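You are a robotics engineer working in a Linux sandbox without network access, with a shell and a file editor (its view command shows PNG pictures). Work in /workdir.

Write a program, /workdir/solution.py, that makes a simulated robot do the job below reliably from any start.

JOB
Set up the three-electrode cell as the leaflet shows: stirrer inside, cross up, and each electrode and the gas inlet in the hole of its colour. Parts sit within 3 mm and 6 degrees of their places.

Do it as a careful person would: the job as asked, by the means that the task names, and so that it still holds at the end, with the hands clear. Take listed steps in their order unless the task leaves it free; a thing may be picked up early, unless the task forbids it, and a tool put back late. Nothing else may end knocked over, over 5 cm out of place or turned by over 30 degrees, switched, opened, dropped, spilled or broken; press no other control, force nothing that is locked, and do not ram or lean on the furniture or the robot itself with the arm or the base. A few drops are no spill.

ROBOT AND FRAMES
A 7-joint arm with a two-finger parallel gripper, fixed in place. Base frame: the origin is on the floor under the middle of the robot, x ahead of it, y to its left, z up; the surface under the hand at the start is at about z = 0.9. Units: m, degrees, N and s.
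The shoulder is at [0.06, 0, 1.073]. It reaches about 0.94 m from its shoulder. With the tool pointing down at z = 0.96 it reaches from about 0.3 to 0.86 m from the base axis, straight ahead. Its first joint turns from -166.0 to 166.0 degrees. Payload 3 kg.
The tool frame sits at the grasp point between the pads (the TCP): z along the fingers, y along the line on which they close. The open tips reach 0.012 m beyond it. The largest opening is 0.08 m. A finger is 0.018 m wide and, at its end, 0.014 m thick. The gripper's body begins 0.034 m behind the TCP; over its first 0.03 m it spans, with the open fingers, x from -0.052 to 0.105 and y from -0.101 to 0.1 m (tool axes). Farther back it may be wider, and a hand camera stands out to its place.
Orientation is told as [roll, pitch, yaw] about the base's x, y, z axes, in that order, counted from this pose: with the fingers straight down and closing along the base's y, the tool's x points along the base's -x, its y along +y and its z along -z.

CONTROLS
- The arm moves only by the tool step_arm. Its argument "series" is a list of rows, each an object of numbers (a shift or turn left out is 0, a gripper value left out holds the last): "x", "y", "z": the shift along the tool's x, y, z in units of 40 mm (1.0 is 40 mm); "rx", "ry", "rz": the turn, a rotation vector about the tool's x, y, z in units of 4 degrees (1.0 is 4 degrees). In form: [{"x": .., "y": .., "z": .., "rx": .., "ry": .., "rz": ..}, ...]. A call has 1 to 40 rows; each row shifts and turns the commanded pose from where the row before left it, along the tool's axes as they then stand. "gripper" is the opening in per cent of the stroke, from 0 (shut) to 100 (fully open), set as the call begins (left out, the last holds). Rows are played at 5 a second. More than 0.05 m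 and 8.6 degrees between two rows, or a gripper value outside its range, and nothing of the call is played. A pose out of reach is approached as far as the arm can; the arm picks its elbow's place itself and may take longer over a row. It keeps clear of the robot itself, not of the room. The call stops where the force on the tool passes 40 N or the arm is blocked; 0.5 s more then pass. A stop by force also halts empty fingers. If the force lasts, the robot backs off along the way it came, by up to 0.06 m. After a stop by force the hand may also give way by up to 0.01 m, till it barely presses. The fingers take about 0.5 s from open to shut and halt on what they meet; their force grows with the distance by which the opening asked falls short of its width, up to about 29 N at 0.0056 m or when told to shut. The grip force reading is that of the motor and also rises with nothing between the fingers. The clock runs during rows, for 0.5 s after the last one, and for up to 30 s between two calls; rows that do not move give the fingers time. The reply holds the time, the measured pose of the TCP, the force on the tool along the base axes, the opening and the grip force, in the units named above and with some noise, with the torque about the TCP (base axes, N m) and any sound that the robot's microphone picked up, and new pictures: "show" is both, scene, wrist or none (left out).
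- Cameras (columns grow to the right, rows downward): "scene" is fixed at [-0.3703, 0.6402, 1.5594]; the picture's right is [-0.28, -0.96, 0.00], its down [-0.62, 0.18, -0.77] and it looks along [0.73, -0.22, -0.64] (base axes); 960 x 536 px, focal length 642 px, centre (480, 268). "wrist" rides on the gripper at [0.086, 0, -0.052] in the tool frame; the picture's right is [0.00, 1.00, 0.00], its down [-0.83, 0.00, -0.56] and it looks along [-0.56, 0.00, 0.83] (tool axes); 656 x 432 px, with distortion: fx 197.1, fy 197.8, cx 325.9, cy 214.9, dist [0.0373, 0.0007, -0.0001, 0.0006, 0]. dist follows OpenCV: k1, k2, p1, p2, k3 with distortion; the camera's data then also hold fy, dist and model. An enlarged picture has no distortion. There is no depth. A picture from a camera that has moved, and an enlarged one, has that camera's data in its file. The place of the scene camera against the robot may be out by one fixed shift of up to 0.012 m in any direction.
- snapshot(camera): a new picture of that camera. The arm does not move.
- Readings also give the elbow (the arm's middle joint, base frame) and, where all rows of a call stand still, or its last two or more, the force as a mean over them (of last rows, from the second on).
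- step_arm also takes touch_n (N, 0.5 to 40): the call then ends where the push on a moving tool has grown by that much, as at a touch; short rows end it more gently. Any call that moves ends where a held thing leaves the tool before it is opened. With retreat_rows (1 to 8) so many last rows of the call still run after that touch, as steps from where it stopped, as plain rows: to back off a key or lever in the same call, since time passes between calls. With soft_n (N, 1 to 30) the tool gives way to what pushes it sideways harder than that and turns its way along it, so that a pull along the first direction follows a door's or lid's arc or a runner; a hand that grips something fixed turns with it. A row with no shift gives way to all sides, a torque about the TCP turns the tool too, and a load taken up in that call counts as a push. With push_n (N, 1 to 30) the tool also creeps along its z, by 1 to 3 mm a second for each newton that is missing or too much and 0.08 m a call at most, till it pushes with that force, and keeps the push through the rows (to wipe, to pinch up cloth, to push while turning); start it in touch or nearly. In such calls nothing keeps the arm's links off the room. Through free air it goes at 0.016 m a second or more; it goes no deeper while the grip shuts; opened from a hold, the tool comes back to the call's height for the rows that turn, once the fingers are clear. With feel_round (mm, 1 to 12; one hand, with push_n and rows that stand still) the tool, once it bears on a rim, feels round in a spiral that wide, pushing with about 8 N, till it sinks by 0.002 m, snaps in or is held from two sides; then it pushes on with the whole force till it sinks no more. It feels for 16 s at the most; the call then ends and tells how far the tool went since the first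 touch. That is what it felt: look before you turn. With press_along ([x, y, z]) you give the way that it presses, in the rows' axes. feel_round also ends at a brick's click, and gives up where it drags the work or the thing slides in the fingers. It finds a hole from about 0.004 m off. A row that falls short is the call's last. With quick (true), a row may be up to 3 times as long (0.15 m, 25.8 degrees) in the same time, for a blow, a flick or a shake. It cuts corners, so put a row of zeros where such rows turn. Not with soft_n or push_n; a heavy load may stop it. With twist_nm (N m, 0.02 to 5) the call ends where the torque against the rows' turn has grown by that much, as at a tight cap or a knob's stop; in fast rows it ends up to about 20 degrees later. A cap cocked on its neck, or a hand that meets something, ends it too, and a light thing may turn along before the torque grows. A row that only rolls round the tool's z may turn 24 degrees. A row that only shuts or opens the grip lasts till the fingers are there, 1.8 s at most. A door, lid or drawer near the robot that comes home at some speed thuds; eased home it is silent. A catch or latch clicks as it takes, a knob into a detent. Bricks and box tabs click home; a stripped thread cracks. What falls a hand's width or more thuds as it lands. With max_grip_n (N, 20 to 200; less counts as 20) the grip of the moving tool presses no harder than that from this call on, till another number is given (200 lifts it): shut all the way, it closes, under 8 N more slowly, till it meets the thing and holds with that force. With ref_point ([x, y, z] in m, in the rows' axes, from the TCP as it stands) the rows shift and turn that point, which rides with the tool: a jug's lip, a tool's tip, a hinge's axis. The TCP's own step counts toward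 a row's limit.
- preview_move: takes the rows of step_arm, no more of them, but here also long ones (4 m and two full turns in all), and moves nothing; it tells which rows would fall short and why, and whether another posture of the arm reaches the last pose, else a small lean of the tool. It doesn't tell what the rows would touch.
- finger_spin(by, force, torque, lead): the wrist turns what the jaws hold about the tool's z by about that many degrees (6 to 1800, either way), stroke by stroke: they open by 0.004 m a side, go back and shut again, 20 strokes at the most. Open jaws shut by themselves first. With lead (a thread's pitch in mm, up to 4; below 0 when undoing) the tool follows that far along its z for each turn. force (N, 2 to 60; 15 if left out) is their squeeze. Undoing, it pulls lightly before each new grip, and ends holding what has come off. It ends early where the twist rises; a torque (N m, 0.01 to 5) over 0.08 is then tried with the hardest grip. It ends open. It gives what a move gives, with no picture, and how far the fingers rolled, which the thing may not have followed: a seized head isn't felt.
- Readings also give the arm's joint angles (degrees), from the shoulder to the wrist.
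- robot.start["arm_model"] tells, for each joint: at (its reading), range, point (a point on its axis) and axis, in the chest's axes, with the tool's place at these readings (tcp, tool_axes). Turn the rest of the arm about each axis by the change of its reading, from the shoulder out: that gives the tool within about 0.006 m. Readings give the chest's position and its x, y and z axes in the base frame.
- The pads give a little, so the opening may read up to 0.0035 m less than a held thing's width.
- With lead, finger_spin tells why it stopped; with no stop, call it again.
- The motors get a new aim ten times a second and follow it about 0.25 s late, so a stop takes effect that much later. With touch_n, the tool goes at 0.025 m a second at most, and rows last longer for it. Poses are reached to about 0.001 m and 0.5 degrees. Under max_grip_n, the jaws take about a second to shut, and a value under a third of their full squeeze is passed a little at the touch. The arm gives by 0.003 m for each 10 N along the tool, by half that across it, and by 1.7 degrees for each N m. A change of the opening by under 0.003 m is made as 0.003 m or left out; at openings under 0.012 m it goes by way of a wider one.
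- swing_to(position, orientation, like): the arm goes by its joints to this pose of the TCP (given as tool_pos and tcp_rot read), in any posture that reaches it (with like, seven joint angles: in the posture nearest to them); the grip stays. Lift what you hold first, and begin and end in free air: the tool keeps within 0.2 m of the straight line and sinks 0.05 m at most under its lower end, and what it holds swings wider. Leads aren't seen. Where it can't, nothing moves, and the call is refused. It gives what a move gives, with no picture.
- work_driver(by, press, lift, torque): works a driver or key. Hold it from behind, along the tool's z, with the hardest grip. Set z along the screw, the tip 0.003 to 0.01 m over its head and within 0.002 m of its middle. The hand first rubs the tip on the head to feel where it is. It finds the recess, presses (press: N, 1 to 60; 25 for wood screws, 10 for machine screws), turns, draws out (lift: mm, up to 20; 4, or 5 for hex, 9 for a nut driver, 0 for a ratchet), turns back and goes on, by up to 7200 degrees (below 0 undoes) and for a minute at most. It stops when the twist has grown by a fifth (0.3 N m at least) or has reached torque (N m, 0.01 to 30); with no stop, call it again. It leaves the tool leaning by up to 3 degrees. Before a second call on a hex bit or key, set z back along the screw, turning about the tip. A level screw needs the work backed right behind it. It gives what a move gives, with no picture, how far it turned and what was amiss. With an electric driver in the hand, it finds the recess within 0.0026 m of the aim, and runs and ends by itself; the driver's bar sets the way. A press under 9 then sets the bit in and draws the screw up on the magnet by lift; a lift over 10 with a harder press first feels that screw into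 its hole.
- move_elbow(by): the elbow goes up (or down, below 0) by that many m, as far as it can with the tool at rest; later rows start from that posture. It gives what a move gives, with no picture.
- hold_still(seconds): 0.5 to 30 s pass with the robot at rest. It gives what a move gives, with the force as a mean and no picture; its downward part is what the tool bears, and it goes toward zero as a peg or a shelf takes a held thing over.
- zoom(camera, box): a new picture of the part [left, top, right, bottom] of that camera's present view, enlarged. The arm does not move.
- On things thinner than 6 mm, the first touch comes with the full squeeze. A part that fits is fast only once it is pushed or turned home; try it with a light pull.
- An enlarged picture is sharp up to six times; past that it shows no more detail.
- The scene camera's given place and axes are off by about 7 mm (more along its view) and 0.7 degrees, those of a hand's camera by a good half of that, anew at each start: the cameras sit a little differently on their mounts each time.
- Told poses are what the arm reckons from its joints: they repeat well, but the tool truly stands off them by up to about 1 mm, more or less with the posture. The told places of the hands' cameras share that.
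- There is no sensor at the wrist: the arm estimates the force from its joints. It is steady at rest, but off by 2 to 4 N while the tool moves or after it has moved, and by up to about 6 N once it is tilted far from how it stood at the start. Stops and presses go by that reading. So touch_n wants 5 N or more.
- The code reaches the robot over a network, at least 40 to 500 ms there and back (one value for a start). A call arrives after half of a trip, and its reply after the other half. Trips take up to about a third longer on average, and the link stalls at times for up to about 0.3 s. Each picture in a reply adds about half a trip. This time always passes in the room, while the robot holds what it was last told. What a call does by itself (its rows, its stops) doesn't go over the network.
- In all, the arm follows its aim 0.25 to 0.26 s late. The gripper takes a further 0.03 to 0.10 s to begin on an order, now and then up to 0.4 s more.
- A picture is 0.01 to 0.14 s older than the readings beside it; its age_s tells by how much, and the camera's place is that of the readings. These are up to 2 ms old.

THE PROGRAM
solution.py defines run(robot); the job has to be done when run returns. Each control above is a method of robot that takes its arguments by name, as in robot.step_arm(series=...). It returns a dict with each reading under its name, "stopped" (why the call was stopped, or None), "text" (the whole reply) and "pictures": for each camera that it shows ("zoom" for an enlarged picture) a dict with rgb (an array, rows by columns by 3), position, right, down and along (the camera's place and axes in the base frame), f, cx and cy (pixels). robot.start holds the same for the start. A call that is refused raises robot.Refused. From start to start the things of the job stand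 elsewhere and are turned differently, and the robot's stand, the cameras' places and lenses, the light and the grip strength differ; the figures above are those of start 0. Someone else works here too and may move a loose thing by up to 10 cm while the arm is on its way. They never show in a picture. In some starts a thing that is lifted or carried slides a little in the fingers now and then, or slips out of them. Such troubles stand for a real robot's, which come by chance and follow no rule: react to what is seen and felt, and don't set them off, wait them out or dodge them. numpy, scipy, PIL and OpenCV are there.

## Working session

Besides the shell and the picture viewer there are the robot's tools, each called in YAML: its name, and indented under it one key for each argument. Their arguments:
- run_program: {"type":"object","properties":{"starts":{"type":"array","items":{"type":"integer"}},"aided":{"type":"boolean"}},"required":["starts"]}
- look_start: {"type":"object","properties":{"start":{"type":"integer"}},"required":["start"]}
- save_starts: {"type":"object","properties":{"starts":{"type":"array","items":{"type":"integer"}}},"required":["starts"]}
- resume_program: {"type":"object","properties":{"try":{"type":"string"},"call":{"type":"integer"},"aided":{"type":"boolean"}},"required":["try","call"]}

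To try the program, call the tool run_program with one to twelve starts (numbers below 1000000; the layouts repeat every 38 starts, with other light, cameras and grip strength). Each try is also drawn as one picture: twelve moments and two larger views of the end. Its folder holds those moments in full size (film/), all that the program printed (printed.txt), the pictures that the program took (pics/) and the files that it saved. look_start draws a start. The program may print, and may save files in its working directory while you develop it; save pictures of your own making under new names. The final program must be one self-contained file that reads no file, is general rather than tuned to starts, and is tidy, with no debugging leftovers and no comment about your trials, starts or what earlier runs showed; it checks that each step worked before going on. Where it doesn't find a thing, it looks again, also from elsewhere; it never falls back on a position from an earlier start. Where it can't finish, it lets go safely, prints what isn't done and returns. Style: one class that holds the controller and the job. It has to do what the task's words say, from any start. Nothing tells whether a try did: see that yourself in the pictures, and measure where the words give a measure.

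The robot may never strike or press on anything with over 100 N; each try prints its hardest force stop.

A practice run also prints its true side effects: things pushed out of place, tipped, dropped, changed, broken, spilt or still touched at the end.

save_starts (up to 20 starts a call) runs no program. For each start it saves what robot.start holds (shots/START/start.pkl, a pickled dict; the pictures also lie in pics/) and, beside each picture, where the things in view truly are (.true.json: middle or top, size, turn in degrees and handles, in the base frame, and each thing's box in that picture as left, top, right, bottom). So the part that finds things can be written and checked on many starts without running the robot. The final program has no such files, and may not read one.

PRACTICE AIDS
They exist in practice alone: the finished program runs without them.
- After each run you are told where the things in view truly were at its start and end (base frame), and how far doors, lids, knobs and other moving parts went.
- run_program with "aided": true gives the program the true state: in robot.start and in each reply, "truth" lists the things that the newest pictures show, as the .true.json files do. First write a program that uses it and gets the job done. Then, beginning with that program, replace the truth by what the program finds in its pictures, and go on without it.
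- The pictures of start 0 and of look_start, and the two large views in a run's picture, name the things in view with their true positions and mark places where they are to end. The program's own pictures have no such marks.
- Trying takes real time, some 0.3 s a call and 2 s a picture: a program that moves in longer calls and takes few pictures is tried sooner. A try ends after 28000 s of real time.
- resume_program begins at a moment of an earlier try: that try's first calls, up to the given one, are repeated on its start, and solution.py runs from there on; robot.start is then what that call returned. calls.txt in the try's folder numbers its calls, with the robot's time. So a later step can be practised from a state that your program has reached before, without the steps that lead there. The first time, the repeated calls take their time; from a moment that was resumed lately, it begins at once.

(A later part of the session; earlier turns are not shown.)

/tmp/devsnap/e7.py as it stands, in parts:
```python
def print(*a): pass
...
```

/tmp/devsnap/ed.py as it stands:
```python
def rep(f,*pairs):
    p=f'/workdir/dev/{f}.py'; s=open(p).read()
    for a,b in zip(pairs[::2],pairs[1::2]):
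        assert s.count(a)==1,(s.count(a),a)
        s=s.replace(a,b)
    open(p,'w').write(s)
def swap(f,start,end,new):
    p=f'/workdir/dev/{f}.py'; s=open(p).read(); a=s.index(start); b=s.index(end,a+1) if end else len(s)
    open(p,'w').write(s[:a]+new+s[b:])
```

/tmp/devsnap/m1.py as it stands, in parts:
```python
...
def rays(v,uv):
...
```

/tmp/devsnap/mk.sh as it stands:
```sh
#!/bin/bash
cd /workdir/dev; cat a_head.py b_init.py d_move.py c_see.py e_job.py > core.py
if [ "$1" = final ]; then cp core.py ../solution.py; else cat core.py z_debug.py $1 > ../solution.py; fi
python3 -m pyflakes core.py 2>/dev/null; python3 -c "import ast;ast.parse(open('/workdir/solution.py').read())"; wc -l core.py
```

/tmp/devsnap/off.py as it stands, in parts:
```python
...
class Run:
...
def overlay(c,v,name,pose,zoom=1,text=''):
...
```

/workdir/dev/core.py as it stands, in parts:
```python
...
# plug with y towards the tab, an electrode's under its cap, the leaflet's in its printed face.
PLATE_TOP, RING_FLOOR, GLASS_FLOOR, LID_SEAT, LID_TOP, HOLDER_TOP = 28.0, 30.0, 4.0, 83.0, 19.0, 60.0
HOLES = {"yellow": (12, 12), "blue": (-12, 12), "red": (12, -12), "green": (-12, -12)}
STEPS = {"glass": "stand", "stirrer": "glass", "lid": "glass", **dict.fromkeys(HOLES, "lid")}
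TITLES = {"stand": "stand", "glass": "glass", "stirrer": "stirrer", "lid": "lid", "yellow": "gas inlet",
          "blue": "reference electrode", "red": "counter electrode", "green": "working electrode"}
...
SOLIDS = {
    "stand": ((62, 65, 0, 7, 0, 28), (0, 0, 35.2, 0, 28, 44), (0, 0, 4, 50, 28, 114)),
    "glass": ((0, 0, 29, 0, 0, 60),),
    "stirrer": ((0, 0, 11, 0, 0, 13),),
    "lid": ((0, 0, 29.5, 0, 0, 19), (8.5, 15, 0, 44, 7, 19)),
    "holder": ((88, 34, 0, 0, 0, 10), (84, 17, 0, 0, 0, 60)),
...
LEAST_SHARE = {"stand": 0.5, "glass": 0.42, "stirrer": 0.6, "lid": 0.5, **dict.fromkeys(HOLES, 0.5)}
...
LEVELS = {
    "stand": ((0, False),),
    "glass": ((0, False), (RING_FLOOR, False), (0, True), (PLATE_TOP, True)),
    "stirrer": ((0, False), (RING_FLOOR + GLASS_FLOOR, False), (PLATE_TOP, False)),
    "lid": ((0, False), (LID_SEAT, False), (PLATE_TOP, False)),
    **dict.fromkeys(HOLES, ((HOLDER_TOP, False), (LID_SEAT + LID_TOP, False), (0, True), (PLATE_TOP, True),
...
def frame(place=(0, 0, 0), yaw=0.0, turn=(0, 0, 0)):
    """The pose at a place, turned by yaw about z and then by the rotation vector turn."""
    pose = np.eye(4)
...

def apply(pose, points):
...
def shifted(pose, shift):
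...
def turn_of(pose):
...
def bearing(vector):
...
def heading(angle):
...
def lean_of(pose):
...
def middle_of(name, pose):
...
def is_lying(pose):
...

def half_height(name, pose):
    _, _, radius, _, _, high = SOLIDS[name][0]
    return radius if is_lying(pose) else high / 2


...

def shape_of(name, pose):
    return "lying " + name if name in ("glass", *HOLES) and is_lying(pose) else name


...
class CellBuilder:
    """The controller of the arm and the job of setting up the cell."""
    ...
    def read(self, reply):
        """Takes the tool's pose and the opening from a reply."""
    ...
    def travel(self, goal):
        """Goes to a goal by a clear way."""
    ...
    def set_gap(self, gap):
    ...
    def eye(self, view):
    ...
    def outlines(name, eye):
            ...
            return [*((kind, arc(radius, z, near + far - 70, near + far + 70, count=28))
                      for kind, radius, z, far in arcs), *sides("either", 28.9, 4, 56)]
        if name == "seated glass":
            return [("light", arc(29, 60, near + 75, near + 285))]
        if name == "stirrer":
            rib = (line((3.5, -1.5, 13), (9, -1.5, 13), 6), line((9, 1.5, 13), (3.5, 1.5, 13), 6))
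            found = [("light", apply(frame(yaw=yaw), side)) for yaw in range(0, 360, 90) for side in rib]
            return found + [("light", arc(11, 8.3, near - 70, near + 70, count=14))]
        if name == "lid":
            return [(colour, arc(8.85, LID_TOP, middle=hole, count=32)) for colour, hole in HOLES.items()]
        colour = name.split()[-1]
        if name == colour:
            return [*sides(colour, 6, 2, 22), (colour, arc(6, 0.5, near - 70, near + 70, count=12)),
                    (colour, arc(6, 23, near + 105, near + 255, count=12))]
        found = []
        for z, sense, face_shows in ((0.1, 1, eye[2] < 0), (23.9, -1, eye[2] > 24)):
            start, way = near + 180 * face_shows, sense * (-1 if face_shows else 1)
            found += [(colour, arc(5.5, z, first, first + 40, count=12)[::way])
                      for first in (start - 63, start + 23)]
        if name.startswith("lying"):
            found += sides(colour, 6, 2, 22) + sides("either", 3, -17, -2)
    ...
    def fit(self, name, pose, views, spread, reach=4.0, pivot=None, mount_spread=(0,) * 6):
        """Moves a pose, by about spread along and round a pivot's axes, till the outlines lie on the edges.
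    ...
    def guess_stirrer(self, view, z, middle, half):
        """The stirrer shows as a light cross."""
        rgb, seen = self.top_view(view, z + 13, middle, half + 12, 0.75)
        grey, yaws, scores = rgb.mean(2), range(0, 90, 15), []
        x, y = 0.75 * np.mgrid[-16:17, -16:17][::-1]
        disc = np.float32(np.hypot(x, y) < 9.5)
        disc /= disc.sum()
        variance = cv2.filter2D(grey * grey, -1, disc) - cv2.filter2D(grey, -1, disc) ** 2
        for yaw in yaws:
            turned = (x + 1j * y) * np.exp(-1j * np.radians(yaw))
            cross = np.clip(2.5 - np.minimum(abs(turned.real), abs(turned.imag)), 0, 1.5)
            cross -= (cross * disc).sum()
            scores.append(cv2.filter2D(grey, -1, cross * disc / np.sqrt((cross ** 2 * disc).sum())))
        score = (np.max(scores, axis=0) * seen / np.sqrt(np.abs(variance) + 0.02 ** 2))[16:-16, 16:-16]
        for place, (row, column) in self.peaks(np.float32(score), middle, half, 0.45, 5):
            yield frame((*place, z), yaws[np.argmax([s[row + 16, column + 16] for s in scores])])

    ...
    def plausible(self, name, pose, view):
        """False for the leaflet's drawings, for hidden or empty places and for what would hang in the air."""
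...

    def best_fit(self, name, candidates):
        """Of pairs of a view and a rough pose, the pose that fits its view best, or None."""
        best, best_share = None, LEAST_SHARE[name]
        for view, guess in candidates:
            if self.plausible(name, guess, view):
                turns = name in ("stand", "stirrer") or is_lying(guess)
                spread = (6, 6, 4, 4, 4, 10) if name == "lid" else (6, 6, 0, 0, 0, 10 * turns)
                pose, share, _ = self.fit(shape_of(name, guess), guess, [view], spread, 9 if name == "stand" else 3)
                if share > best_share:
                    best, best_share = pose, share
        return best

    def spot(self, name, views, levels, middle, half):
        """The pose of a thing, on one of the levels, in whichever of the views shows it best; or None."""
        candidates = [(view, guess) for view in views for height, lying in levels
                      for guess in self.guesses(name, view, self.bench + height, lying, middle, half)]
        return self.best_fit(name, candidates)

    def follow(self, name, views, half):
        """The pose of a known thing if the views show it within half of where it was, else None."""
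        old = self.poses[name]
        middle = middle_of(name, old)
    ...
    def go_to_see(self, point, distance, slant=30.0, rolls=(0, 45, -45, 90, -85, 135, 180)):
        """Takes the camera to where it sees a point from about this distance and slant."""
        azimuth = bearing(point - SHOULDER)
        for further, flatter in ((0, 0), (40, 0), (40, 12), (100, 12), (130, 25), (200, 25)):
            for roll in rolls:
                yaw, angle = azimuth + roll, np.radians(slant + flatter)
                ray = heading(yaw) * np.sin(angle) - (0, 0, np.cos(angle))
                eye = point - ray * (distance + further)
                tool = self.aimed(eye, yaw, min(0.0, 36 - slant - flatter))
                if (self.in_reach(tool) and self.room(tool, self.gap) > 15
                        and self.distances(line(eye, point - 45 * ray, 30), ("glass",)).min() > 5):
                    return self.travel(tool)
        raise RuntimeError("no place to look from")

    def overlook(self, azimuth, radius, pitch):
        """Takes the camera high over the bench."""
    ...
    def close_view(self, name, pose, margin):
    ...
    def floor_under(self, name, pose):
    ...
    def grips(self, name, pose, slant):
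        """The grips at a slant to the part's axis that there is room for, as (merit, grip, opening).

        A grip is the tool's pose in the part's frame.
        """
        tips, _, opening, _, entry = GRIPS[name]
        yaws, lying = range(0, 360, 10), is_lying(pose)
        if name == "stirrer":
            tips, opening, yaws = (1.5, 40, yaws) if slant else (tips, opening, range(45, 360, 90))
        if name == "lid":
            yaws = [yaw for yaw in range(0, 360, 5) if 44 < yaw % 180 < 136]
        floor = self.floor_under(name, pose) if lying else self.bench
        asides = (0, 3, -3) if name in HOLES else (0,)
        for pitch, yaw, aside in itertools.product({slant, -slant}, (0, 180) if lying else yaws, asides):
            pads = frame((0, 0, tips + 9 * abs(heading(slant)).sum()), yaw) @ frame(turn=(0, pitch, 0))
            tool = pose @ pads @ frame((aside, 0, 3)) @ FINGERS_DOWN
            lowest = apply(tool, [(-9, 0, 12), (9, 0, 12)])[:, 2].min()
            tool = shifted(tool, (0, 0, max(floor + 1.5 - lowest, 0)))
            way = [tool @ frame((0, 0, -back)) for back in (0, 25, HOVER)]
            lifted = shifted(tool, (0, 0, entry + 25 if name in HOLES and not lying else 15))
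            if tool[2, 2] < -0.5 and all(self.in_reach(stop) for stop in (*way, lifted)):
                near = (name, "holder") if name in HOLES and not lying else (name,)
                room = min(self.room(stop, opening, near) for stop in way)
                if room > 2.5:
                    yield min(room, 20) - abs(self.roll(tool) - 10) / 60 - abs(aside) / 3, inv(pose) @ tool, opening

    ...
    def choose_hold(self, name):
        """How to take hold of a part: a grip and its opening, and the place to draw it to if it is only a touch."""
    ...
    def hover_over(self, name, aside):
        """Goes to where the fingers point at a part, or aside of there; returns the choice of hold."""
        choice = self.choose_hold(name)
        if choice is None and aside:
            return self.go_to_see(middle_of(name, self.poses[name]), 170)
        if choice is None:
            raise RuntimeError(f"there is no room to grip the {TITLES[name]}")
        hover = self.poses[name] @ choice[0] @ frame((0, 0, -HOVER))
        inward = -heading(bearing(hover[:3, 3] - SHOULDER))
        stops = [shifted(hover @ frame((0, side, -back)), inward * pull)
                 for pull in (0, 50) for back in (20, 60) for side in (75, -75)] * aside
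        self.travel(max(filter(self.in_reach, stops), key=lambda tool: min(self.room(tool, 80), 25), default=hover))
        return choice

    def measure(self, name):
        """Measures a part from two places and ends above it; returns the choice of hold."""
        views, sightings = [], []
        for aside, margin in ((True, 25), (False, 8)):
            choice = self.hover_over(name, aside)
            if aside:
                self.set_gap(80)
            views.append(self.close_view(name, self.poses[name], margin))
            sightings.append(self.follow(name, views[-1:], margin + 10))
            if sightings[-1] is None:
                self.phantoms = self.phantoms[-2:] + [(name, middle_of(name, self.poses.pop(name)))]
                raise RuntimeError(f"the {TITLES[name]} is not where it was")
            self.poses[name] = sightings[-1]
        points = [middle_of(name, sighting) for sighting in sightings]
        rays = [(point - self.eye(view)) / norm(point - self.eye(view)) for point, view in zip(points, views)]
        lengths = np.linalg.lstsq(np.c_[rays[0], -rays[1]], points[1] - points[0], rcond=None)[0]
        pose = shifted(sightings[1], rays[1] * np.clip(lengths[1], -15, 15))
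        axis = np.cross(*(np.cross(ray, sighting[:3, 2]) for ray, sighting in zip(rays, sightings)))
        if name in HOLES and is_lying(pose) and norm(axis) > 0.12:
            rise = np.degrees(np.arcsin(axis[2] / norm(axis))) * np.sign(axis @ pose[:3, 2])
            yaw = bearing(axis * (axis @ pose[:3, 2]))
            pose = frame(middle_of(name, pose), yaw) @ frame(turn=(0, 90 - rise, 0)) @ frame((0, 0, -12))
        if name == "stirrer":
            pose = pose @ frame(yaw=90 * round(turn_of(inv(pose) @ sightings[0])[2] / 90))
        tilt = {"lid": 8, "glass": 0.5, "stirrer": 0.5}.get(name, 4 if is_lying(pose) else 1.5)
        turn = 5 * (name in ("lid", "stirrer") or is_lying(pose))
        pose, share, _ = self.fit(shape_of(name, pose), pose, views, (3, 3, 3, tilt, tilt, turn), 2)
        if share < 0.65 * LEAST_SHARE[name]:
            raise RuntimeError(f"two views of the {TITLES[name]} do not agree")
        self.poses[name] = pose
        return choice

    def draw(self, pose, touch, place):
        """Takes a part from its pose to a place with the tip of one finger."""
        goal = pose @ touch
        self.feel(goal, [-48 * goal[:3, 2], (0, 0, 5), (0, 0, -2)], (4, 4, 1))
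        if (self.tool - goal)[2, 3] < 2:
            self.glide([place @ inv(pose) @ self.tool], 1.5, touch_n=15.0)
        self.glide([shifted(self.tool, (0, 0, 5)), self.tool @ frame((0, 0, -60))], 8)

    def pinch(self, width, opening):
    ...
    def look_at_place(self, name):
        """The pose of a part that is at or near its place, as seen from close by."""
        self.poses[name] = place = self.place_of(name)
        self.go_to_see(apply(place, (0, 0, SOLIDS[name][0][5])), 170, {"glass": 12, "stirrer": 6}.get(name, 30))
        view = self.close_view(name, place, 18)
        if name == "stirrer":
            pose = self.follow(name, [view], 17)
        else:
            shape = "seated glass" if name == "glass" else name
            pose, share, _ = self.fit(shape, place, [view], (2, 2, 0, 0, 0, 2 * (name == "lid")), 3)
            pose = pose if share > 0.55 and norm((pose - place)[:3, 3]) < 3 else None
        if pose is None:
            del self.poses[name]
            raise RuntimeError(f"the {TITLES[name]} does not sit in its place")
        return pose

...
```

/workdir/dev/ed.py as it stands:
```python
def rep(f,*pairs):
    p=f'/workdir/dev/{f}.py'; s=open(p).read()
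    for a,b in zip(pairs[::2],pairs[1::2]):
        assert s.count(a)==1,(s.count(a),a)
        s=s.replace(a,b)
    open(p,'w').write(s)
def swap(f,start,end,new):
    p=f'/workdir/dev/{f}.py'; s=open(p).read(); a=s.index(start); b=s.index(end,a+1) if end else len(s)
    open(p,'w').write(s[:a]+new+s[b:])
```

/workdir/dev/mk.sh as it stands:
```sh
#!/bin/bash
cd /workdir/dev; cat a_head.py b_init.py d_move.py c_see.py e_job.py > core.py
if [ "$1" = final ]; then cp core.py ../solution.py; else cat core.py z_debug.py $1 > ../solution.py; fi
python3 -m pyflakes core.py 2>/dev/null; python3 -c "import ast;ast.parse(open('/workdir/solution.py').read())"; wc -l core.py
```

View /tmp/m.png

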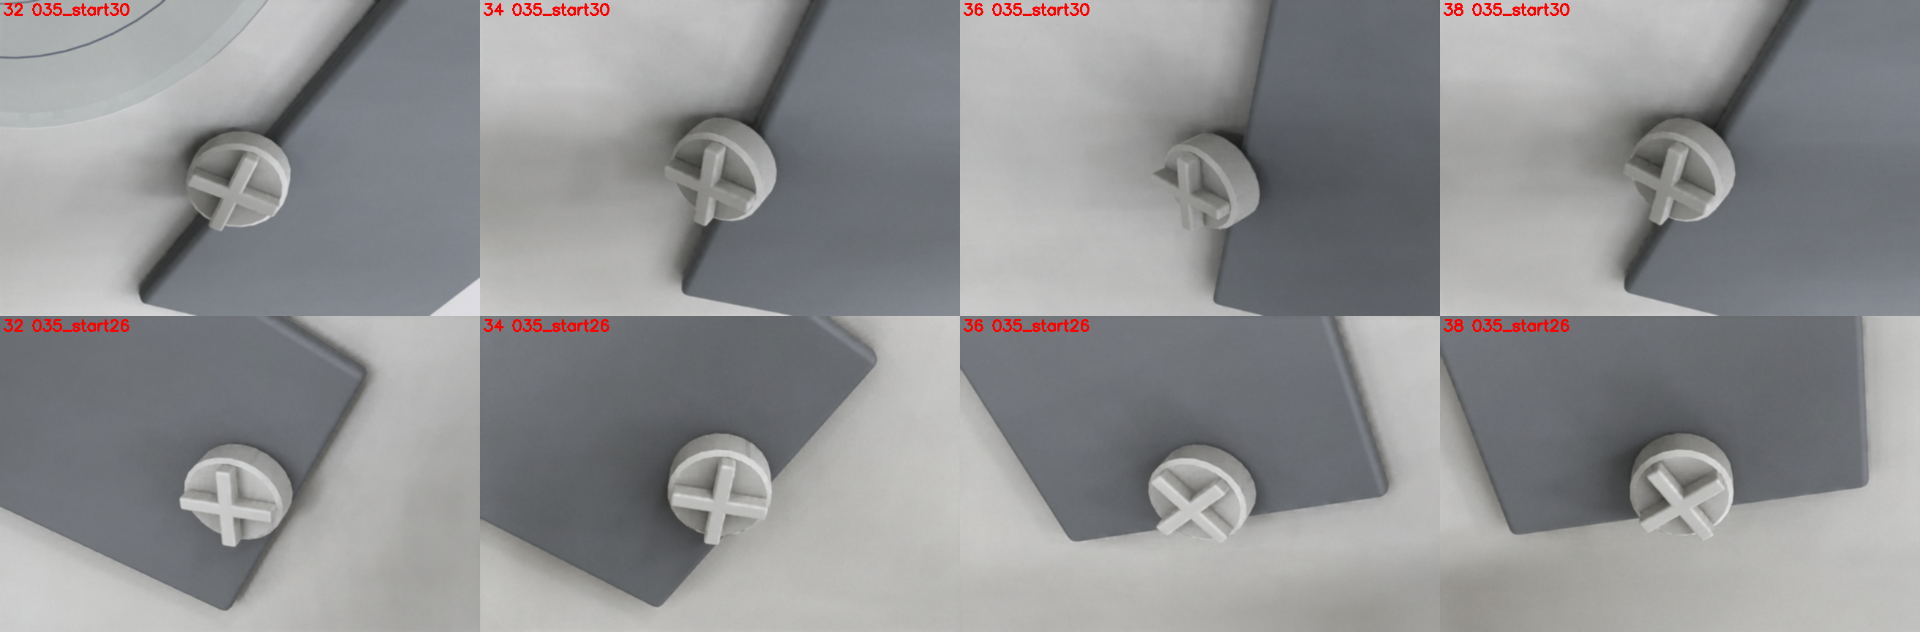

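```bash
cd /workdir/dev; cp -r /workdir/dev /tmp/dev_bak_$(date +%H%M); python3 - <<'EOF'
from ed import *
rep('a_head','''def shape_of(name, pose):''','''def tipped(name, pose, lean, way):
    """An upright part at the yaw of a pose, tipped by lean about the middle of its top."""
    top = np.array([0, 0, SOLIDS[name][0][5]])
    return frame(apply(pose, top), bearing(pose[:3, 0]), lean * heading(way)) @ frame(-top)


def shape_of(name, pose):''')
swap('c_see','    def best_fit(','    def spot(','''    def best_fit(self, name, candidates):
        """Of pairs of a view and a rough pose, the pose that fits its view best, or None.

        A stirrer that fits poorly may lie on something low, or lean on its edge.
        """
        fits = []
        for view, guess in candidates:
            if self.plausible(name, guess, view):
                turns = name in ("stand", "stirrer") or is_lying(guess)
                spread = (6, 6, 4, 4, 4, 10) if name == "lid" else (6, 6, 0, 0, 0, 10 * turns)
                pose, share, _ = self.fit(shape_of(name, guess), guess, [view], spread, 9 if name == "stand" else 3)
                fits.append((share, pose, view))
        fits.sort(key=lambda fit: -fit[0])
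        if name == "stirrer" and fits and fits[0][0] < 0.85:
            for (_, guess, view), way in itertools.product(fits[:4], range(0, 361, 60)):
                pose, share, _ = self.fit(name, tipped(name, guess, 22 * (way > 0), way), [view], (6, 6, 4, 8, 8, 10), 3)
                fits.append((share - 0.1, pose, view))
        share, pose, _ = max(fits, key=lambda fit: fit[0], default=(0, None, None))
        return pose if share > LEAST_SHARE[name] else None

''')
rep('c_see','middle, half, 0.45, 5):','middle, half, 0.36, 5):')
EOF
cat > /tmp/s4.py <<'EOF'
exec(open('/workdir/dev/off.py').read())
rng=np.random.default_rng(0)
f0=CellBuilder.fit
for run in ('035_start30','035_start68','035_start26','035_start64','035_start24'):
    r=Run(run); c=r.c; ns=list(r.meta)
    T=r.view(38)['truth']['stirrer disc']; ctr=np.array(T['centre'])*1000
    olds=[]
    for grp in (ns[7:11],ns[11:15],ns[15:19]):
        views=[r.view(n) for n in grp]; c.poses.pop('stirrer',None); t=time.time()
        p=c.spot('stirrer',views,LEVELS['stirrer'][:1],ctr,440)
        print(run,grp,'None' if p is None else f'{(middle_of("stirrer",p)-ctr).round()} lean {lean_of(p):.0f} share {max(c.share(v,"stirrer",p,c.mount) for v in views):.2f}',f'{time.time()-t:.1f}s')
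        if p is not None: olds.append(p)
    for old in olds:
      for pair in ((32,34),(36,38)):
        views=[r.view(n) for n in pair]; c.poses['stirrer']=old; S=[]
        for v,m in zip(views,(35,18)):
            p=c.follow('stirrer',[v],m); S.append(p)
            if p is not None: c.poses['stirrer']=p
        print('   ',pair,[None if p is None else f'{c.share(v,"stirrer",p,c.mount):.2f} t{lean_of(p):.0f}' for p,v in zip(S,views)],end=' ')
        if any(p is None for p in S): print(); continue
        pts=[middle_of('stirrer',p) for p in S]; rays=[(p-c.eye(v))/norm(p-c.eye(v)) for p,v in zip(pts,views)]
        L=np.linalg.lstsq(np.c_[rays[0],-rays[1]],pts[1]-pts[0],rcond=None)[0]; p=shifted(S[1],rays[1]*np.clip(L[1],-15,15))
        p=p@frame(yaw=90*round(turn_of(inv(p)@S[0])[2]/90))
        p,s,_=c.fit('stirrer',p,views,(3,3,3,8,8,5),2)
        print(f'-> {s:.2f} t{lean_of(p):.0f}@{bearing(p[:3,2]):.0f}',(middle_of('stirrer',p)-ctr).round(1))
EOF
python3 /tmp/s4.py
```

```text
035_start30 [17, 18, 19, 20] [ 0.  2. -2.] lean 16 share 0.87 4.6s
035_start30 [22, 23, 24, 25] [-1.  2. -1.] lean 27 share 0.94 5.3s
035_start30 [27, 28, 29, 30] None 3.4s
    (32, 34) ['0.81 t27', '0.63 t27'] -> 0.73 t30@-61 [-0.6 -0.9  1.9]
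    (36, 38) [None, '0.77 t31'] 
    (32, 34) ['0.71 t27', None] 
    (36, 38) [None, '0.76 t28'] 
035_start68 [17, 18, 19, 20] [ 0.  3. -2.] lean 28 share 0.85 2.8s
035_start68 [22, 23, 24, 25] [ 0.  1. -2.] lean 24 share 0.92 4.3s
035_start68 [27, 28, 29, 30] None 2.9s
    (32, 34) ['0.94 t28', '0.76 t27'] -> 0.69 t29@-61 [-0.4 -1.1  0.8]
    (36, 38) ['0.84 t30', '0.76 t30'] -> 0.66 t29@-58 [-0.  -0.1 -0.6]
    (32, 34) ['0.94 t28', '0.76 t27'] -> 0.69 t29@-61 [-0.4 -1.1  0.8]
    (36, 38) ['0.76 t24', '0.65 t24'] -> 0.65 t29@-57 [-0.  -0.1 -0.6]
035_start26 [17, 18, 19, 20] [-5.  4. -6.] lean 0 share 0.98 2.7s
035_start26 [22, 23, 24, 25] [-1.  2. -6.] lean 0 share 1.00 3.0s
035_start26 [27, 28, 29, 30] [-2.  4. -6.] lean 0 share 0.97 4.1s
    (32, 34) ['1.00 t1', '0.81 t1'] -> 0.84 t3@-116 [-0.3 -0.3 -0.3]
    (36, 38) ['1.00 t2', '0.95 t2'] -> 0.95 t1@-179 [-0.3 -0.2 -1. ]
    (32, 34) ['1.00 t1', '0.81 t1'] -> 0.84 t3@-116 [-0.3 -0.3 -0.3]
    (36, 38) ['1.00 t2', '0.95 t2'] -> 0.95 t1@-177 [-0.3 -0.2 -1. ]
    (32, 34) ['1.00 t1', '0.81 t1'] -> 0.85 t2@-117 [-0.3 -0.3 -0.3]
    (36, 38) ['1.00 t2', '0.97 t2'] -> 0.95 t1@-177 [-0.3 -0.2 -1. ]
035_start64 [17, 18, 19, 20] [-3.  3. -6.] lean 0 share 1.00 2.5s
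035_start64 [22, 23, 24, 25] [-1.  2. -6.] lean 0 share 1.00 2.7s
035_start64 [27, 28, 29, 30] [-2.  3. -6.] lean 0 share 1.00 2.7s
    (32, 34) ['1.00 t4', '0.89 t0'] -> 0.89 t1@-176 [ 0.9 -0.4 -0.4]
    (36, 38) ['1.00 t1', '0.94 t0'] -> 0.94 t1@152 [ 0.7 -0.2 -0.1]
    (32, 34) ['1.00 t4', '0.89 t0'] -> 0.89 t1@-175 [ 0.9 -0.4 -0.4]
    (36, 38) ['1.00 t1', '0.94 t0'] -> 0.94 t1@152 [ 0.7 -0.2 -0.1]
    (32, 34) ['0.98 t1', '0.89 t1'] -> 0.89 t1@-176 [ 0.9 -0.4 -0.4]
    (36, 38) ['1.00 t1', '0.94 t0'] -> 0.94 t1@145 [ 0.7 -0.2 -0.1]
035_start24 [17, 18, 19, 20] [ 1.  7. -7.] lean 0 share 0.81 4.4s
035_start24 [22, 23, 24, 25] [ 3.  6. -7.] lean 0 share 0.85 3.8s
035_start24 [27, 28, 29, 30] [-425. -350.   -7.] lean 0 share 0.65 3.9s
    (32, 34) ['0.98 t2', '1.00 t0'] -> 0.98 t1@-3 [ 0.2 -0.6  0.4]
    (36, 38) ['0.97 t2', '0.98 t0'] -> 0.39 t7@147 [ 1.  -0.6 -0.8]
    (32, 34) ['0.98 t2', '1.00 t2'] -> 0.98 t1@-12 [ 0.2 -0.6  0.4]
    (36, 38) ['0.97 t3', '0.98 t0'] -> 0.40 t8@147 [ 1.  -0.6 -0.8]
    (32, 34) [None, None] 
    (36, 38) [None, None] 
```

```bash
cd /workdir/dev; python3 - <<'EOF'
from ed import *
rep('a_head','''PLATE_TOP, RING_FLOOR, GLASS_FLOOR, LID_SEAT, LID_TOP, HOLDER_TOP = 28.0, 30.0, 4.0, 83.0, 19.0, 60.0
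''','''PLATE_TOP, RING_FLOOR, GLASS_FLOOR, LID_SEAT, LID_TOP = 28.0, 30.0, 4.0, 83.0, 19.0
HOLDER_TOP, LID_REST_TOP = 60.0, 6.0
''',
'''"lid": "glass", **dict''','''"lid": "stirrer", **dict''',
'''def half_height(name, pose):''','''def is_leaning(name, pose):
    return name == "stirrer" and lean_of(pose) > 10


def half_height(name, pose):''')
rep('c_see','''        if name == "stirrer" and fits and fits[0][0] < 0.85:
            for (_, guess, view), way in itertools.product(fits[:4], range(0, 361, 60)):
                pose, share, _ = self.fit(name, tipped(name, guess, 22 * (way > 0), way), [view], (6, 6, 4, 8, 8, 10), 3)
                fits.append((share - 0.1, pose, view))
''','''        if name == "stirrer" and fits and fits[0][0] < 0.85:
            for (_, pose, view), way in itertools.product(fits[:4], range(0, 361, 60)):
                if pose[2, 3] < self.bench + 15:
                    guess = tipped(name, pose, 22 * (way > 0), way)
                    pose, share, _ = self.fit(name, guess, [view], (6, 6, 4, 8, 8, 10), 3)
                    fits.append((share - 0.06, pose, view))
''','''A stirrer that fits poorly may lie on something low, or lean on its edge.''','''A stirrer that fits poorly may lie on the lid's rest, or lean on its edge.''')
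rep('e_job','''        floor = self.floor_under(name, pose) if lying else self.bench
''','''        floor = self.floor_under(name, pose) if lying else self.bench + LID_REST_TOP * leaning
''','''        yaws, lying = range(0, 360, 10), is_lying(pose)
''','''        yaws, lying, leaning = range(0, 360, 10), is_lying(pose), is_leaning(name, pose)
''','''        if name == "lid":
            yaws = [yaw for yaw in range(0, 360, 5) if 44 < yaw % 180 < 136]
''','''        if name == "lid":
            yaws = [yaw for yaw in range(0, 360, 5) if 44 < yaw % 180 < 136]
        if leaning:
            yaws = [yaw for yaw in yaws if abs(pose[2, :3] @ heading(yaw + 90)) < 0.06]
''')
swap('e_job','    def measure(self','    def draw(','''    def measure(self, name):
        """Measures a part from two places and ends above it; returns the choice of hold."""
        views, sightings = [], []
        for aside, margin in ((True, 25), (False, 8)):
            choice = self.hover_over(name, aside)
            if aside:
                self.set_gap(80)
            views.append(self.close_view(name, self.poses[name], margin))
            sightings.append(self.follow(name, views[-1:], margin + 10))
            if sightings[-1] is None:
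                self.forget(name)
                raise RuntimeError(f"the {TITLES[name]} is not where it was")
            self.poses[name] = sightings[-1]
        self.poses[name] = pose = self.triangulate(name, sightings, views)
        return choice if pose[:3, 2] @ sightings[0][:3, 2] > 0.99 else self.hover_over(name, False)

    def forget(self, name):
        """Drops a sighting that came to nothing, so that the next search passes over that place."""
        self.phantoms = self.phantoms[-2:] + [(name, middle_of(name, self.poses.pop(name)))]

    def triangulate(self, name, sightings, views):
        """The pose of a part that agrees with its sightings in two views."""
        points = [middle_of(name, sighting) for sighting in sightings]
        rays = [(point - self.eye(view)) / norm(point - self.eye(view)) for point, view in zip(points, views)]
        lengths = np.linalg.lstsq(np.c_[rays[0], -rays[1]], points[1] - points[0], rcond=None)[0]
        pose = shifted(sightings[1], rays[1] * np.clip(lengths[1], -15, 15))
        axis = np.cross(*(np.cross(ray, sighting[:3, 2]) for ray, sighting in zip(rays, sightings)))
        if name in HOLES and is_lying(pose) and norm(axis) > 0.12:
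            rise = np.degrees(np.arcsin(axis[2] / norm(axis))) * np.sign(axis @ pose[:3, 2])
            yaw = bearing(axis * (axis @ pose[:3, 2]))
            pose = frame(middle_of(name, pose), yaw) @ frame(turn=(0, 90 - rise, 0)) @ frame((0, 0, -12))
        if name == "stirrer":
            pose = pose @ frame(yaw=90 * round(turn_of(inv(pose) @ sightings[0])[2] / 90))
            pose = self.fit(name, pose, views, (3, 3, 3, 8, 8, 5), 2)[0]
            pose = pose if is_leaning(name, pose) else tipped(name, pose, 0, 0)
        tilt = {"lid": 8, "glass": 0.5, "stirrer": 0.5}.get(name, 4 if is_lying(pose) else 1.5)
        turn = 5 * (name in ("lid", "stirrer") or is_lying(pose))
        pose, share, _ = self.fit(shape_of(name, pose), pose, views, (3, 3, 3, tilt, tilt, turn), 2)
        if share < 0.65 * LEAST_SHARE[name]:
            raise RuntimeError(f"two views of the {TITLES[name]} do not agree")
        return pose

''')
rep('e_job','''        choice = self.choose_hold(name)
        if choice is None and aside:
            return self.go_to_see(middle_of(name, self.poses[name]), 170)
        if choice is None:
            raise RuntimeError(f"there is no room to grip the {TITLES[name]}")
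''','''        choice = self.choose_hold(name)
        if choice is None and aside and self.go_to_see(middle_of(name, self.poses[name]), 170):
            return None
        if choice is None:
            self.forget(name)
            raise RuntimeError(f"there is no room to grip the {TITLES[name]}")
''',
'''        """Takes the camera to where it sees a point from about this distance and slant."""''','''        """Takes the camera to where it sees a point from about this distance and slant; returns whether it can."""''',
'''                    return self.travel(tool)
        raise RuntimeError("no place to look from")
''','''                    self.travel(tool)
                    return True
        return False
''',
'''        self.go_to_see(apply(place, (0, 0, SOLIDS[name][0][5])), 170, {"glass": 12, "stirrer": 6}.get(name, 30))
''','''        top = apply(place, (0, 0, SOLIDS[name][0][5]))
        if not self.go_to_see(top, 170, {"glass": 12, "stirrer": 6}.get(name, 30)):
            raise RuntimeError(f"there is no room to look at the {TITLES[name]}")
''')
EOF
grep -n "go_to_see" *.py | grep -v core; python3 - <<'EOF'
exec(open('/workdir/dev/off.py').read())
r=Run('035_start24')
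for n in (32,34,36,38): print(r.meta[n]['truth']['stirrer disc'])
EOF
./mk.sh
```

```text
e_job.py:8:    def go_to_see(self, point, distance, slant=30.0, rolls=(0, 45, -45, 90, -85, 135, 180)):
e_job.py:309:        if choice is None and aside and self.go_to_see(middle_of(name, self.poses[name]), 170):
e_job.py:516:        if not self.go_to_see(top, 170, {"glass": 12, "stirrer": 6}.get(name, 30)):
{'name': 'stirrer disc', 'centre': [0.207, 0.832, 0.913], 'size': [0.022, 0.022, 0.013], 'yaw': -172.0, 'tilt': 0, 'foot_top_z': [0.906, 0.919]}
{'name': 'stirrer disc', 'centre': [0.207, 0.832, 0.913], 'size': [0.022, 0.022, 0.013], 'yaw': -172.0, 'tilt': 0, 'foot_top_z': [0.906, 0.919]}
{'name': 'stirrer disc', 'centre': [0.207, 0.832, 0.913], 'size': [0.022, 0.022, 0.013], 'yaw': -172.0, 'tilt': 0, 'foot_top_z': [0.906, 0.919]}
{'name': 'stirrer disc', 'centre': [0.207, 0.832, 0.913], 'size': [0.022, 0.022, 0.013], 'yaw': -172.0, 'tilt': 0, 'foot_top_z': [0.906, 0.919]}
1404 core.py
```

```bash
cd /workdir/dev; python3 - <<'EOF'
from ed import *
rep('e_job','''        choice = self.choose_hold(name)
        if choice is None and aside and self.go_to_see(middle_of(name, self.poses[name]), 170):
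            return None
        if choice is None:
            self.forget(name)
            raise RuntimeError(f"there is no room to grip the {TITLES[name]}")
''','''        choice = self.choose_hold(name)
        if choice is None:
            if aside and self.go_to_see(middle_of(name, self.poses[name]), 170):
                return None
            if aside:
                self.forget(name)
            raise RuntimeError(f"there is no room to grip the {TITLES[name]}")
''')
EOF
cat > /tmp/s5.py <<'EOF'
exec(open('/workdir/dev/off.py').read())
r=Run('035_start24'); c=r.c; ims=[]
views=[r.view(n) for n in (32,34,36,38)]; ctr=np.array(views[0]['truth']['stirrer disc']['centre'])*1000
c.poses['stirrer']=frame((*ctr[:2],c.bench)); S=[c.follow('stirrer',[v],35) for v in views]
for p,v in zip(S,views): print((middle_of('stirrer',p)-ctr).round(1),bearing(p[:3,0]),c.eye(v).round())
p=c.triangulate('stirrer',S[:2],views[:2])
for v in views: ims.append(cv2.resize(overlay(c,v,'stirrer',p),(480,316)))
cv2.imwrite('/tmp/m.png',np.hstack(ims))
EOF
python3 /tmp/s5.py; grep -E "#3[1-8] " ../runs/035_start24/log.txt | cut -c1-250
```

```text
[ 0.2 -0.2 -0.2] 7.731763268108889 [ 236.  762. 1074.]
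[ 0.2 -0.7 -1.7] 8.039068399599381 [ 221.  835. 1058.]
[-0.2 -1.1  0.2] 6.188740602852065 [ 146.  700. 1014.]
[ 1.6  1.1 -2.6] 6.440188032062683 [108. 765. 995.]
  #31 t64 rows 21  [188.1 745.9 993.4] [0.2, 30.1, -160.1] F [0.9, 0.8, -0.8] w 0.0801 0.1  err [ 1.1  0.6 -0.4] [ 0.3 -0.1 -0.1]
  #33 t66 rows 3  [173.  819.5 977.1] [-0.2, 30.0, -160.0] F [0.0, 1.3, -0.4] w 0.0801 0.1  err [-0.3 -0.1 -0. ] [-0.2 -0.   0. ]
  #35 t76 rows 38  [ 224.   753.1 1000.5] [-0.1, -19.8, 35.1] F [-1.2, 0.0, -2.5] w 0.0801 0.1  err [ 0.5 -0.6 -0. ] [-0.1 -0.2  0.1]
  #37 t78 rows 3  [186.1 817.4 981.9] [0.3, -20.1, 34.9] F [-0.6, 0.2, -1.5] w 0.0801 0.1  err [-0.4 -0.   0.5] [ 0.3  0.1 -0.1]
```

View /tmp/m.png

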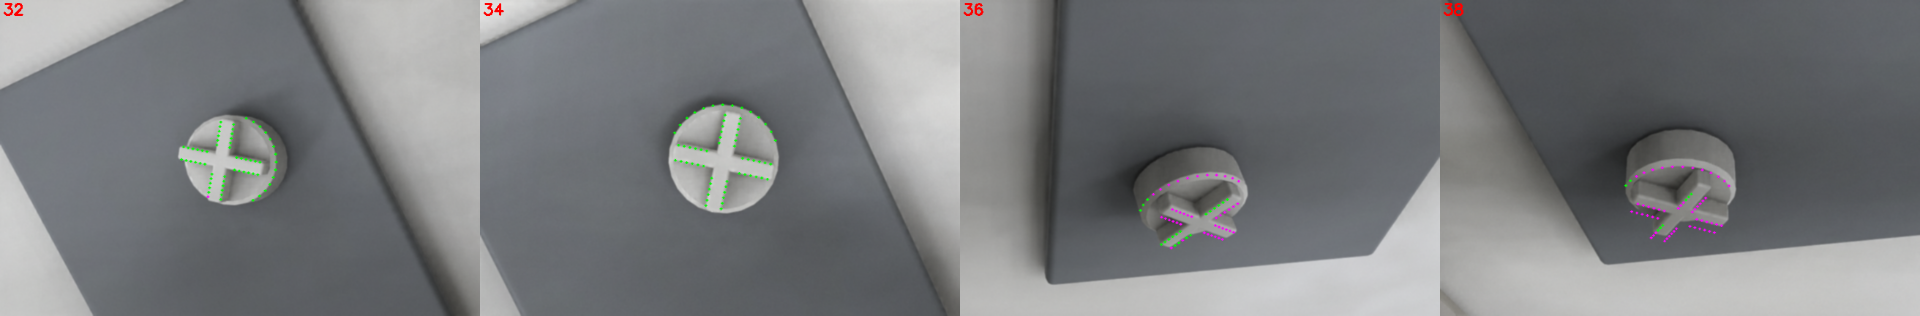

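```bash
cd /workdir/dev; python3 - <<'EOF'
from ed import *
rep('e_job','''        pose, share, _ = self.fit(shape_of(name, pose), pose, views, (3, 3, 3, tilt, tilt, turn), 2)
        if share < 0.65 * LEAST_SHARE[name]:
''','''        shape = shape_of(name, pose)
        pose = self.fit(shape, pose, views, (3, 3, 3, tilt, tilt, turn), 2)[0]
        if min(self.share(view, shape, pose, self.mount, 0.6) for view in views) < 0.65 * LEAST_SHARE[name]:
''')
rep('a_head','lean_of(pose) > 10','lean_of(pose) > 12')
EOF
./mk.sh
```

```text
1406 core.py
```

run_program:
  starts: [30,68,106,26,64,24]
  aided: true

```text
start 30: the program ran to its end; ended at 532 s after 310 calls; force stops 0; side effects: none; picture: runs/036_start30/film.png
truly, at the start (base frame, m): cell stand middle [0.561, 0.515, 0.957], turned -59.0 degrees; glass cell middle [0.405, 0.644, 0.93], turned 44.0 degrees; stirrer disc middle [0.409, 0.745, 0.91], turned -45.0 degrees; cell lid middle [0.317, 0.583, 0.909], turned 44.0 degrees; reference electrode middle [0.664, 0.428, 0.953], turned -37.0 degrees; working electrode middle [0.696, 0.404, 0.953], turned -37.0 degrees; gas inlet middle [0.728, 0.38, 0.954], turned -37.0 degrees; counter electrode middle [0.76, 0.356, 0.953], turned -37.0 degrees
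truly, at the end (base frame, m): cell stand middle [0.561, 0.515, 0.957], turned -59.0 degrees; glass cell middle [0.555, 0.512, 0.96], turned 150.0 degrees; stirrer disc middle [0.554, 0.512, 0.94], turned 30.0 degrees; cell lid middle [0.567, 0.52, 0.992], turned -61.0 degrees; reference electrode middle [0.559, 0.529, 0.995], turned -8.0 degrees; working electrode middle [0.538, 0.517, 0.995], turned -93.0 degrees; gas inlet middle [0.57, 0.508, 0.996], turned 38.0 degrees; counter electrode middle [0.549, 0.496, 0.995], turned -62.0 degrees; electrode holder middle [0.712, 0.392, 0.93], turned -37.0 degrees
relay stirrer
Trouble: the fingers did not close on the stirrer as they should.
The cell is set up.
cpu 56 t 531 calls 310

start 68: the program ran to its end; ended at 644 s after 324 calls; force stops 0; side effects: none; picture: runs/036_start68/film.png
truly, at the start (base frame, m): cell stand middle [0.561, 0.515, 0.957], turned -59.0 degrees; glass cell middle [0.405, 0.644, 0.93], turned 44.0 degrees; stirrer disc middle [0.409, 0.745, 0.91], turned -45.0 degrees; cell lid middle [0.317, 0.583, 0.909], turned 44.0 degrees; reference electrode middle [0.664, 0.428, 0.953], turned -37.0 degrees; working electrode middle [0.696, 0.404, 0.953], turned -37.0 degrees; gas inlet middle [0.728, 0.38, 0.954], turned -37.0 degrees; counter electrode middle [0.76, 0.356, 0.953], turned -37.0 degrees; electrode holder middle [0.712, 0.392, 0.93], turned -37.0 degrees
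truly, at the end (base frame, m): cell stand middle [0.561, 0.515, 0.957], turned -59.0 degrees; glass cell middle [0.555, 0.511, 0.96], turned 149.0 degrees; stirrer disc middle [0.555, 0.512, 0.94], turned 30.0 degrees; cell lid middle [0.567, 0.519, 0.992], turned -59.0 degrees; reference electrode middle [0.559, 0.528, 0.995], turned 84.0 degrees; working electrode middle [0.539, 0.516, 0.995], turned -92.0 degrees; gas inlet middle [0.571, 0.507, 0.996], turned 38.0 degrees; counter electrode middle [0.551, 0.495, 0.995], turned -62.0 degrees; electrode holder middle [0.712, 0.392, 0.93], turned -37.0 degrees
relay stirrer
Trouble: the stirrer slipped out of the fingers.
draw stirrer [2.2 0.3] -0.0 slant 0
draw stirrer [2.2 0.4] -0.0 slant 0
The cell is set up.
cpu 70 t 644 calls 324

start 106: the program ran to its end; ended at 421 s after 279 calls; force stops 0; side effects: none; picture: runs/036_start106/film.png
truly, at the start (base frame, m): cell stand middle [0.561, 0.515, 0.957], turned -59.0 degrees; glass cell middle [0.405, 0.644, 0.93], turned 44.0 degrees; stirrer disc middle [0.409, 0.745, 0.91], turned -45.0 degrees; cell lid middle [0.317, 0.583, 0.909], turned 44.0 degrees; reference electrode middle [0.664, 0.428, 0.953], turned -37.0 degrees; working electrode middle [0.696, 0.404, 0.953], turned -37.0 degrees; gas inlet middle [0.728, 0.38, 0.954], turned -37.0 degrees; counter electrode middle [0.76, 0.356, 0.953], turned -37.0 degrees
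truly, at the end (base frame, m): cell stand middle [0.561, 0.515, 0.957], turned -59.0 degrees; glass cell middle [0.555, 0.511, 0.96], turned 151.0 degrees; stirrer disc middle [0.554, 0.512, 0.94], turned -60.0 degrees; cell lid middle [0.567, 0.519, 0.992], turned -59.0 degrees; reference electrode middle [0.558, 0.528, 0.995], turned -11.0 degrees; working electrode middle [0.538, 0.515, 0.995], turned -92.0 degrees; gas inlet middle [0.571, 0.507, 0.996], turned 38.0 degrees; counter electrode middle [0.551, 0.495, 0.995], turned -61.0 degrees; electrode holder middle [0.712, 0.392, 0.93], turned -37.0 degrees
relay stirrer
draw stirrer [6.4 0.3] -2.0 slant 0
The cell is set up.
cpu 49 t 420 calls 279

start 26: the program ran to its end; ended at 447 s after 282 calls; force stops 0; side effects: none; picture: runs/036_start26/film.png
truly, at the start (base frame, m): cell stand middle [0.251, 0.563, 0.957], turned 3.0 degrees; glass cell middle [0.028, 0.412, 0.93], turned 43.0 degrees; stirrer disc middle [0.011, 0.665, 0.913], turned 124.0 degrees; cell lid middle [0.301, 0.43, 0.909], turned -94.0 degrees; reference electrode middle [0.444, 0.527, 0.953], turned 27.0 degrees; working electrode middle [0.479, 0.545, 0.953], turned 27.0 degrees; gas inlet middle [0.515, 0.563, 0.954], turned 27.0 degrees; counter electrode middle [0.551, 0.581, 0.953], turned 27.0 degrees; electrode holder middle [0.497, 0.554, 0.93], turned 27.0 degrees
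truly, at the end (base frame, m): cell stand middle [0.251, 0.563, 0.957], turned 3.0 degrees; glass cell middle [0.251, 0.556, 0.96], turned -143.0 degrees; stirrer disc middle [0.252, 0.555, 0.94], turned 2.0 degrees; cell lid middle [0.251, 0.57, 0.992], turned 2.0 degrees; reference electrode middle [0.239, 0.567, 0.995], turned -36.0 degrees; working electrode middle [0.24, 0.542, 0.995], turned 14.0 degrees; gas inlet middle [0.263, 0.567, 0.996], turned 58.0 degrees; counter electrode middle [0.264, 0.543, 0.995], turned 64.0 degrees; electrode cell leaflet middle [0.325, 0.779, 1.033], turned 8.0 degrees; electrode holder middle [0.497, 0.554, 0.93], turned 27.0 degrees; lid rest middle [0.023, 0.602, 0.903], turned 9.0 degrees
Trouble: the glass slipped out of the fingers.
Trouble: the reference electrode slipped out of the fingers.
The cell is set up.
cpu 122 t 447 calls 282

start 64: the program ran to its end; ended at 425 s after 258 calls; force stops 0; side effects: none; picture: runs/036_start64/film.png
truly, at the start (base frame, m): cell stand middle [0.251, 0.563, 0.957], turned 3.0 degrees; glass cell middle [0.028, 0.412, 0.93], turned 43.0 degrees; stirrer disc middle [0.011, 0.665, 0.913], turned 124.0 degrees; cell lid middle [0.301, 0.43, 0.909], turned -94.0 degrees; reference electrode middle [0.444, 0.527, 0.953], turned 27.0 degrees; working electrode middle [0.479, 0.545, 0.953], turned 27.0 degrees; gas inlet middle [0.515, 0.563, 0.954], turned 27.0 degrees; counter electrode middle [0.551, 0.581, 0.953], turned 27.0 degrees; lid rest middle [0.023, 0.602, 0.903], turned 9.0 degrees
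truly, at the end (base frame, m): cell stand middle [0.251, 0.563, 0.957], turned 2.0 degrees; glass cell middle [0.25, 0.556, 0.96], turned 179.0 degrees; stirrer disc middle [0.251, 0.556, 0.94], turned -179.0 degrees; cell lid middle [0.25, 0.571, 0.992], turned 1.0 degrees; reference electrode middle [0.237, 0.568, 0.995], turned -22.0 degrees; working electrode middle [0.238, 0.544, 0.995], turned 13.0 degrees; gas inlet middle [0.261, 0.568, 0.996], turned 58.0 degrees; counter electrode middle [0.262, 0.544, 0.995], turned 63.0 degrees; electrode cell leaflet middle [0.325, 0.779, 1.033], turned 8.0 degrees; lid rest middle [0.023, 0.602, 0.903], turned 9.0 degrees; electrode holder middle [0.497, 0.554, 0.93], turned 27.0 degrees
feel lid
not in lid
feel lid
The cell is set up.
cpu 42 t 424 calls 258

start 24: the program ran to its end; ended at 446 s after 264 calls; force stops 0; side effects: none; picture: runs/036_start24/film.png
truly, at the start (base frame, m): cell stand middle [0.267, 0.483, 0.957], turned -44.0 degrees; glass cell middle [0.086, 0.497, 0.93], turned 58.0 degrees; stirrer disc middle [0.207, 0.832, 0.913], turned -172.0 degrees; cell lid middle [0.195, 0.602, 0.909], turned -147.0 degrees; reference electrode middle [0.347, 0.381, 0.953], turned -49.0 degrees; working electrode middle [0.373, 0.35, 0.953], turned -49.0 degrees; gas inlet middle [0.399, 0.32, 0.954], turned -49.0 degrees; counter electrode middle [0.425, 0.29, 0.953], turned -49.0 degrees
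truly, at the end (base frame, m): cell stand middle [0.267, 0.483, 0.957], turned -44.0 degrees; glass cell middle [0.262, 0.479, 0.96], turned 148.0 degrees; stirrer disc middle [0.261, 0.479, 0.94], turned -45.0 degrees; cell lid middle [0.273, 0.489, 0.992], turned -45.0 degrees; reference electrode middle [0.262, 0.496, 0.995], turned 6.0 degrees; working electrode middle [0.246, 0.479, 0.995], turned 71.0 degrees; gas inlet middle [0.279, 0.479, 0.996], turned -63.0 degrees; counter electrode middle [0.263, 0.462, 0.995], turned -51.0 degrees; electrode cell leaflet middle [0.466, 0.678, 1.033], turned -45.0 degrees; electrode holder middle [0.386, 0.335, 0.93], turned -49.0 degrees
relay stirrer
Trouble: the stirrer slipped out of the fingers.
The cell is set up.
cpu 58 t 445 calls 264
```

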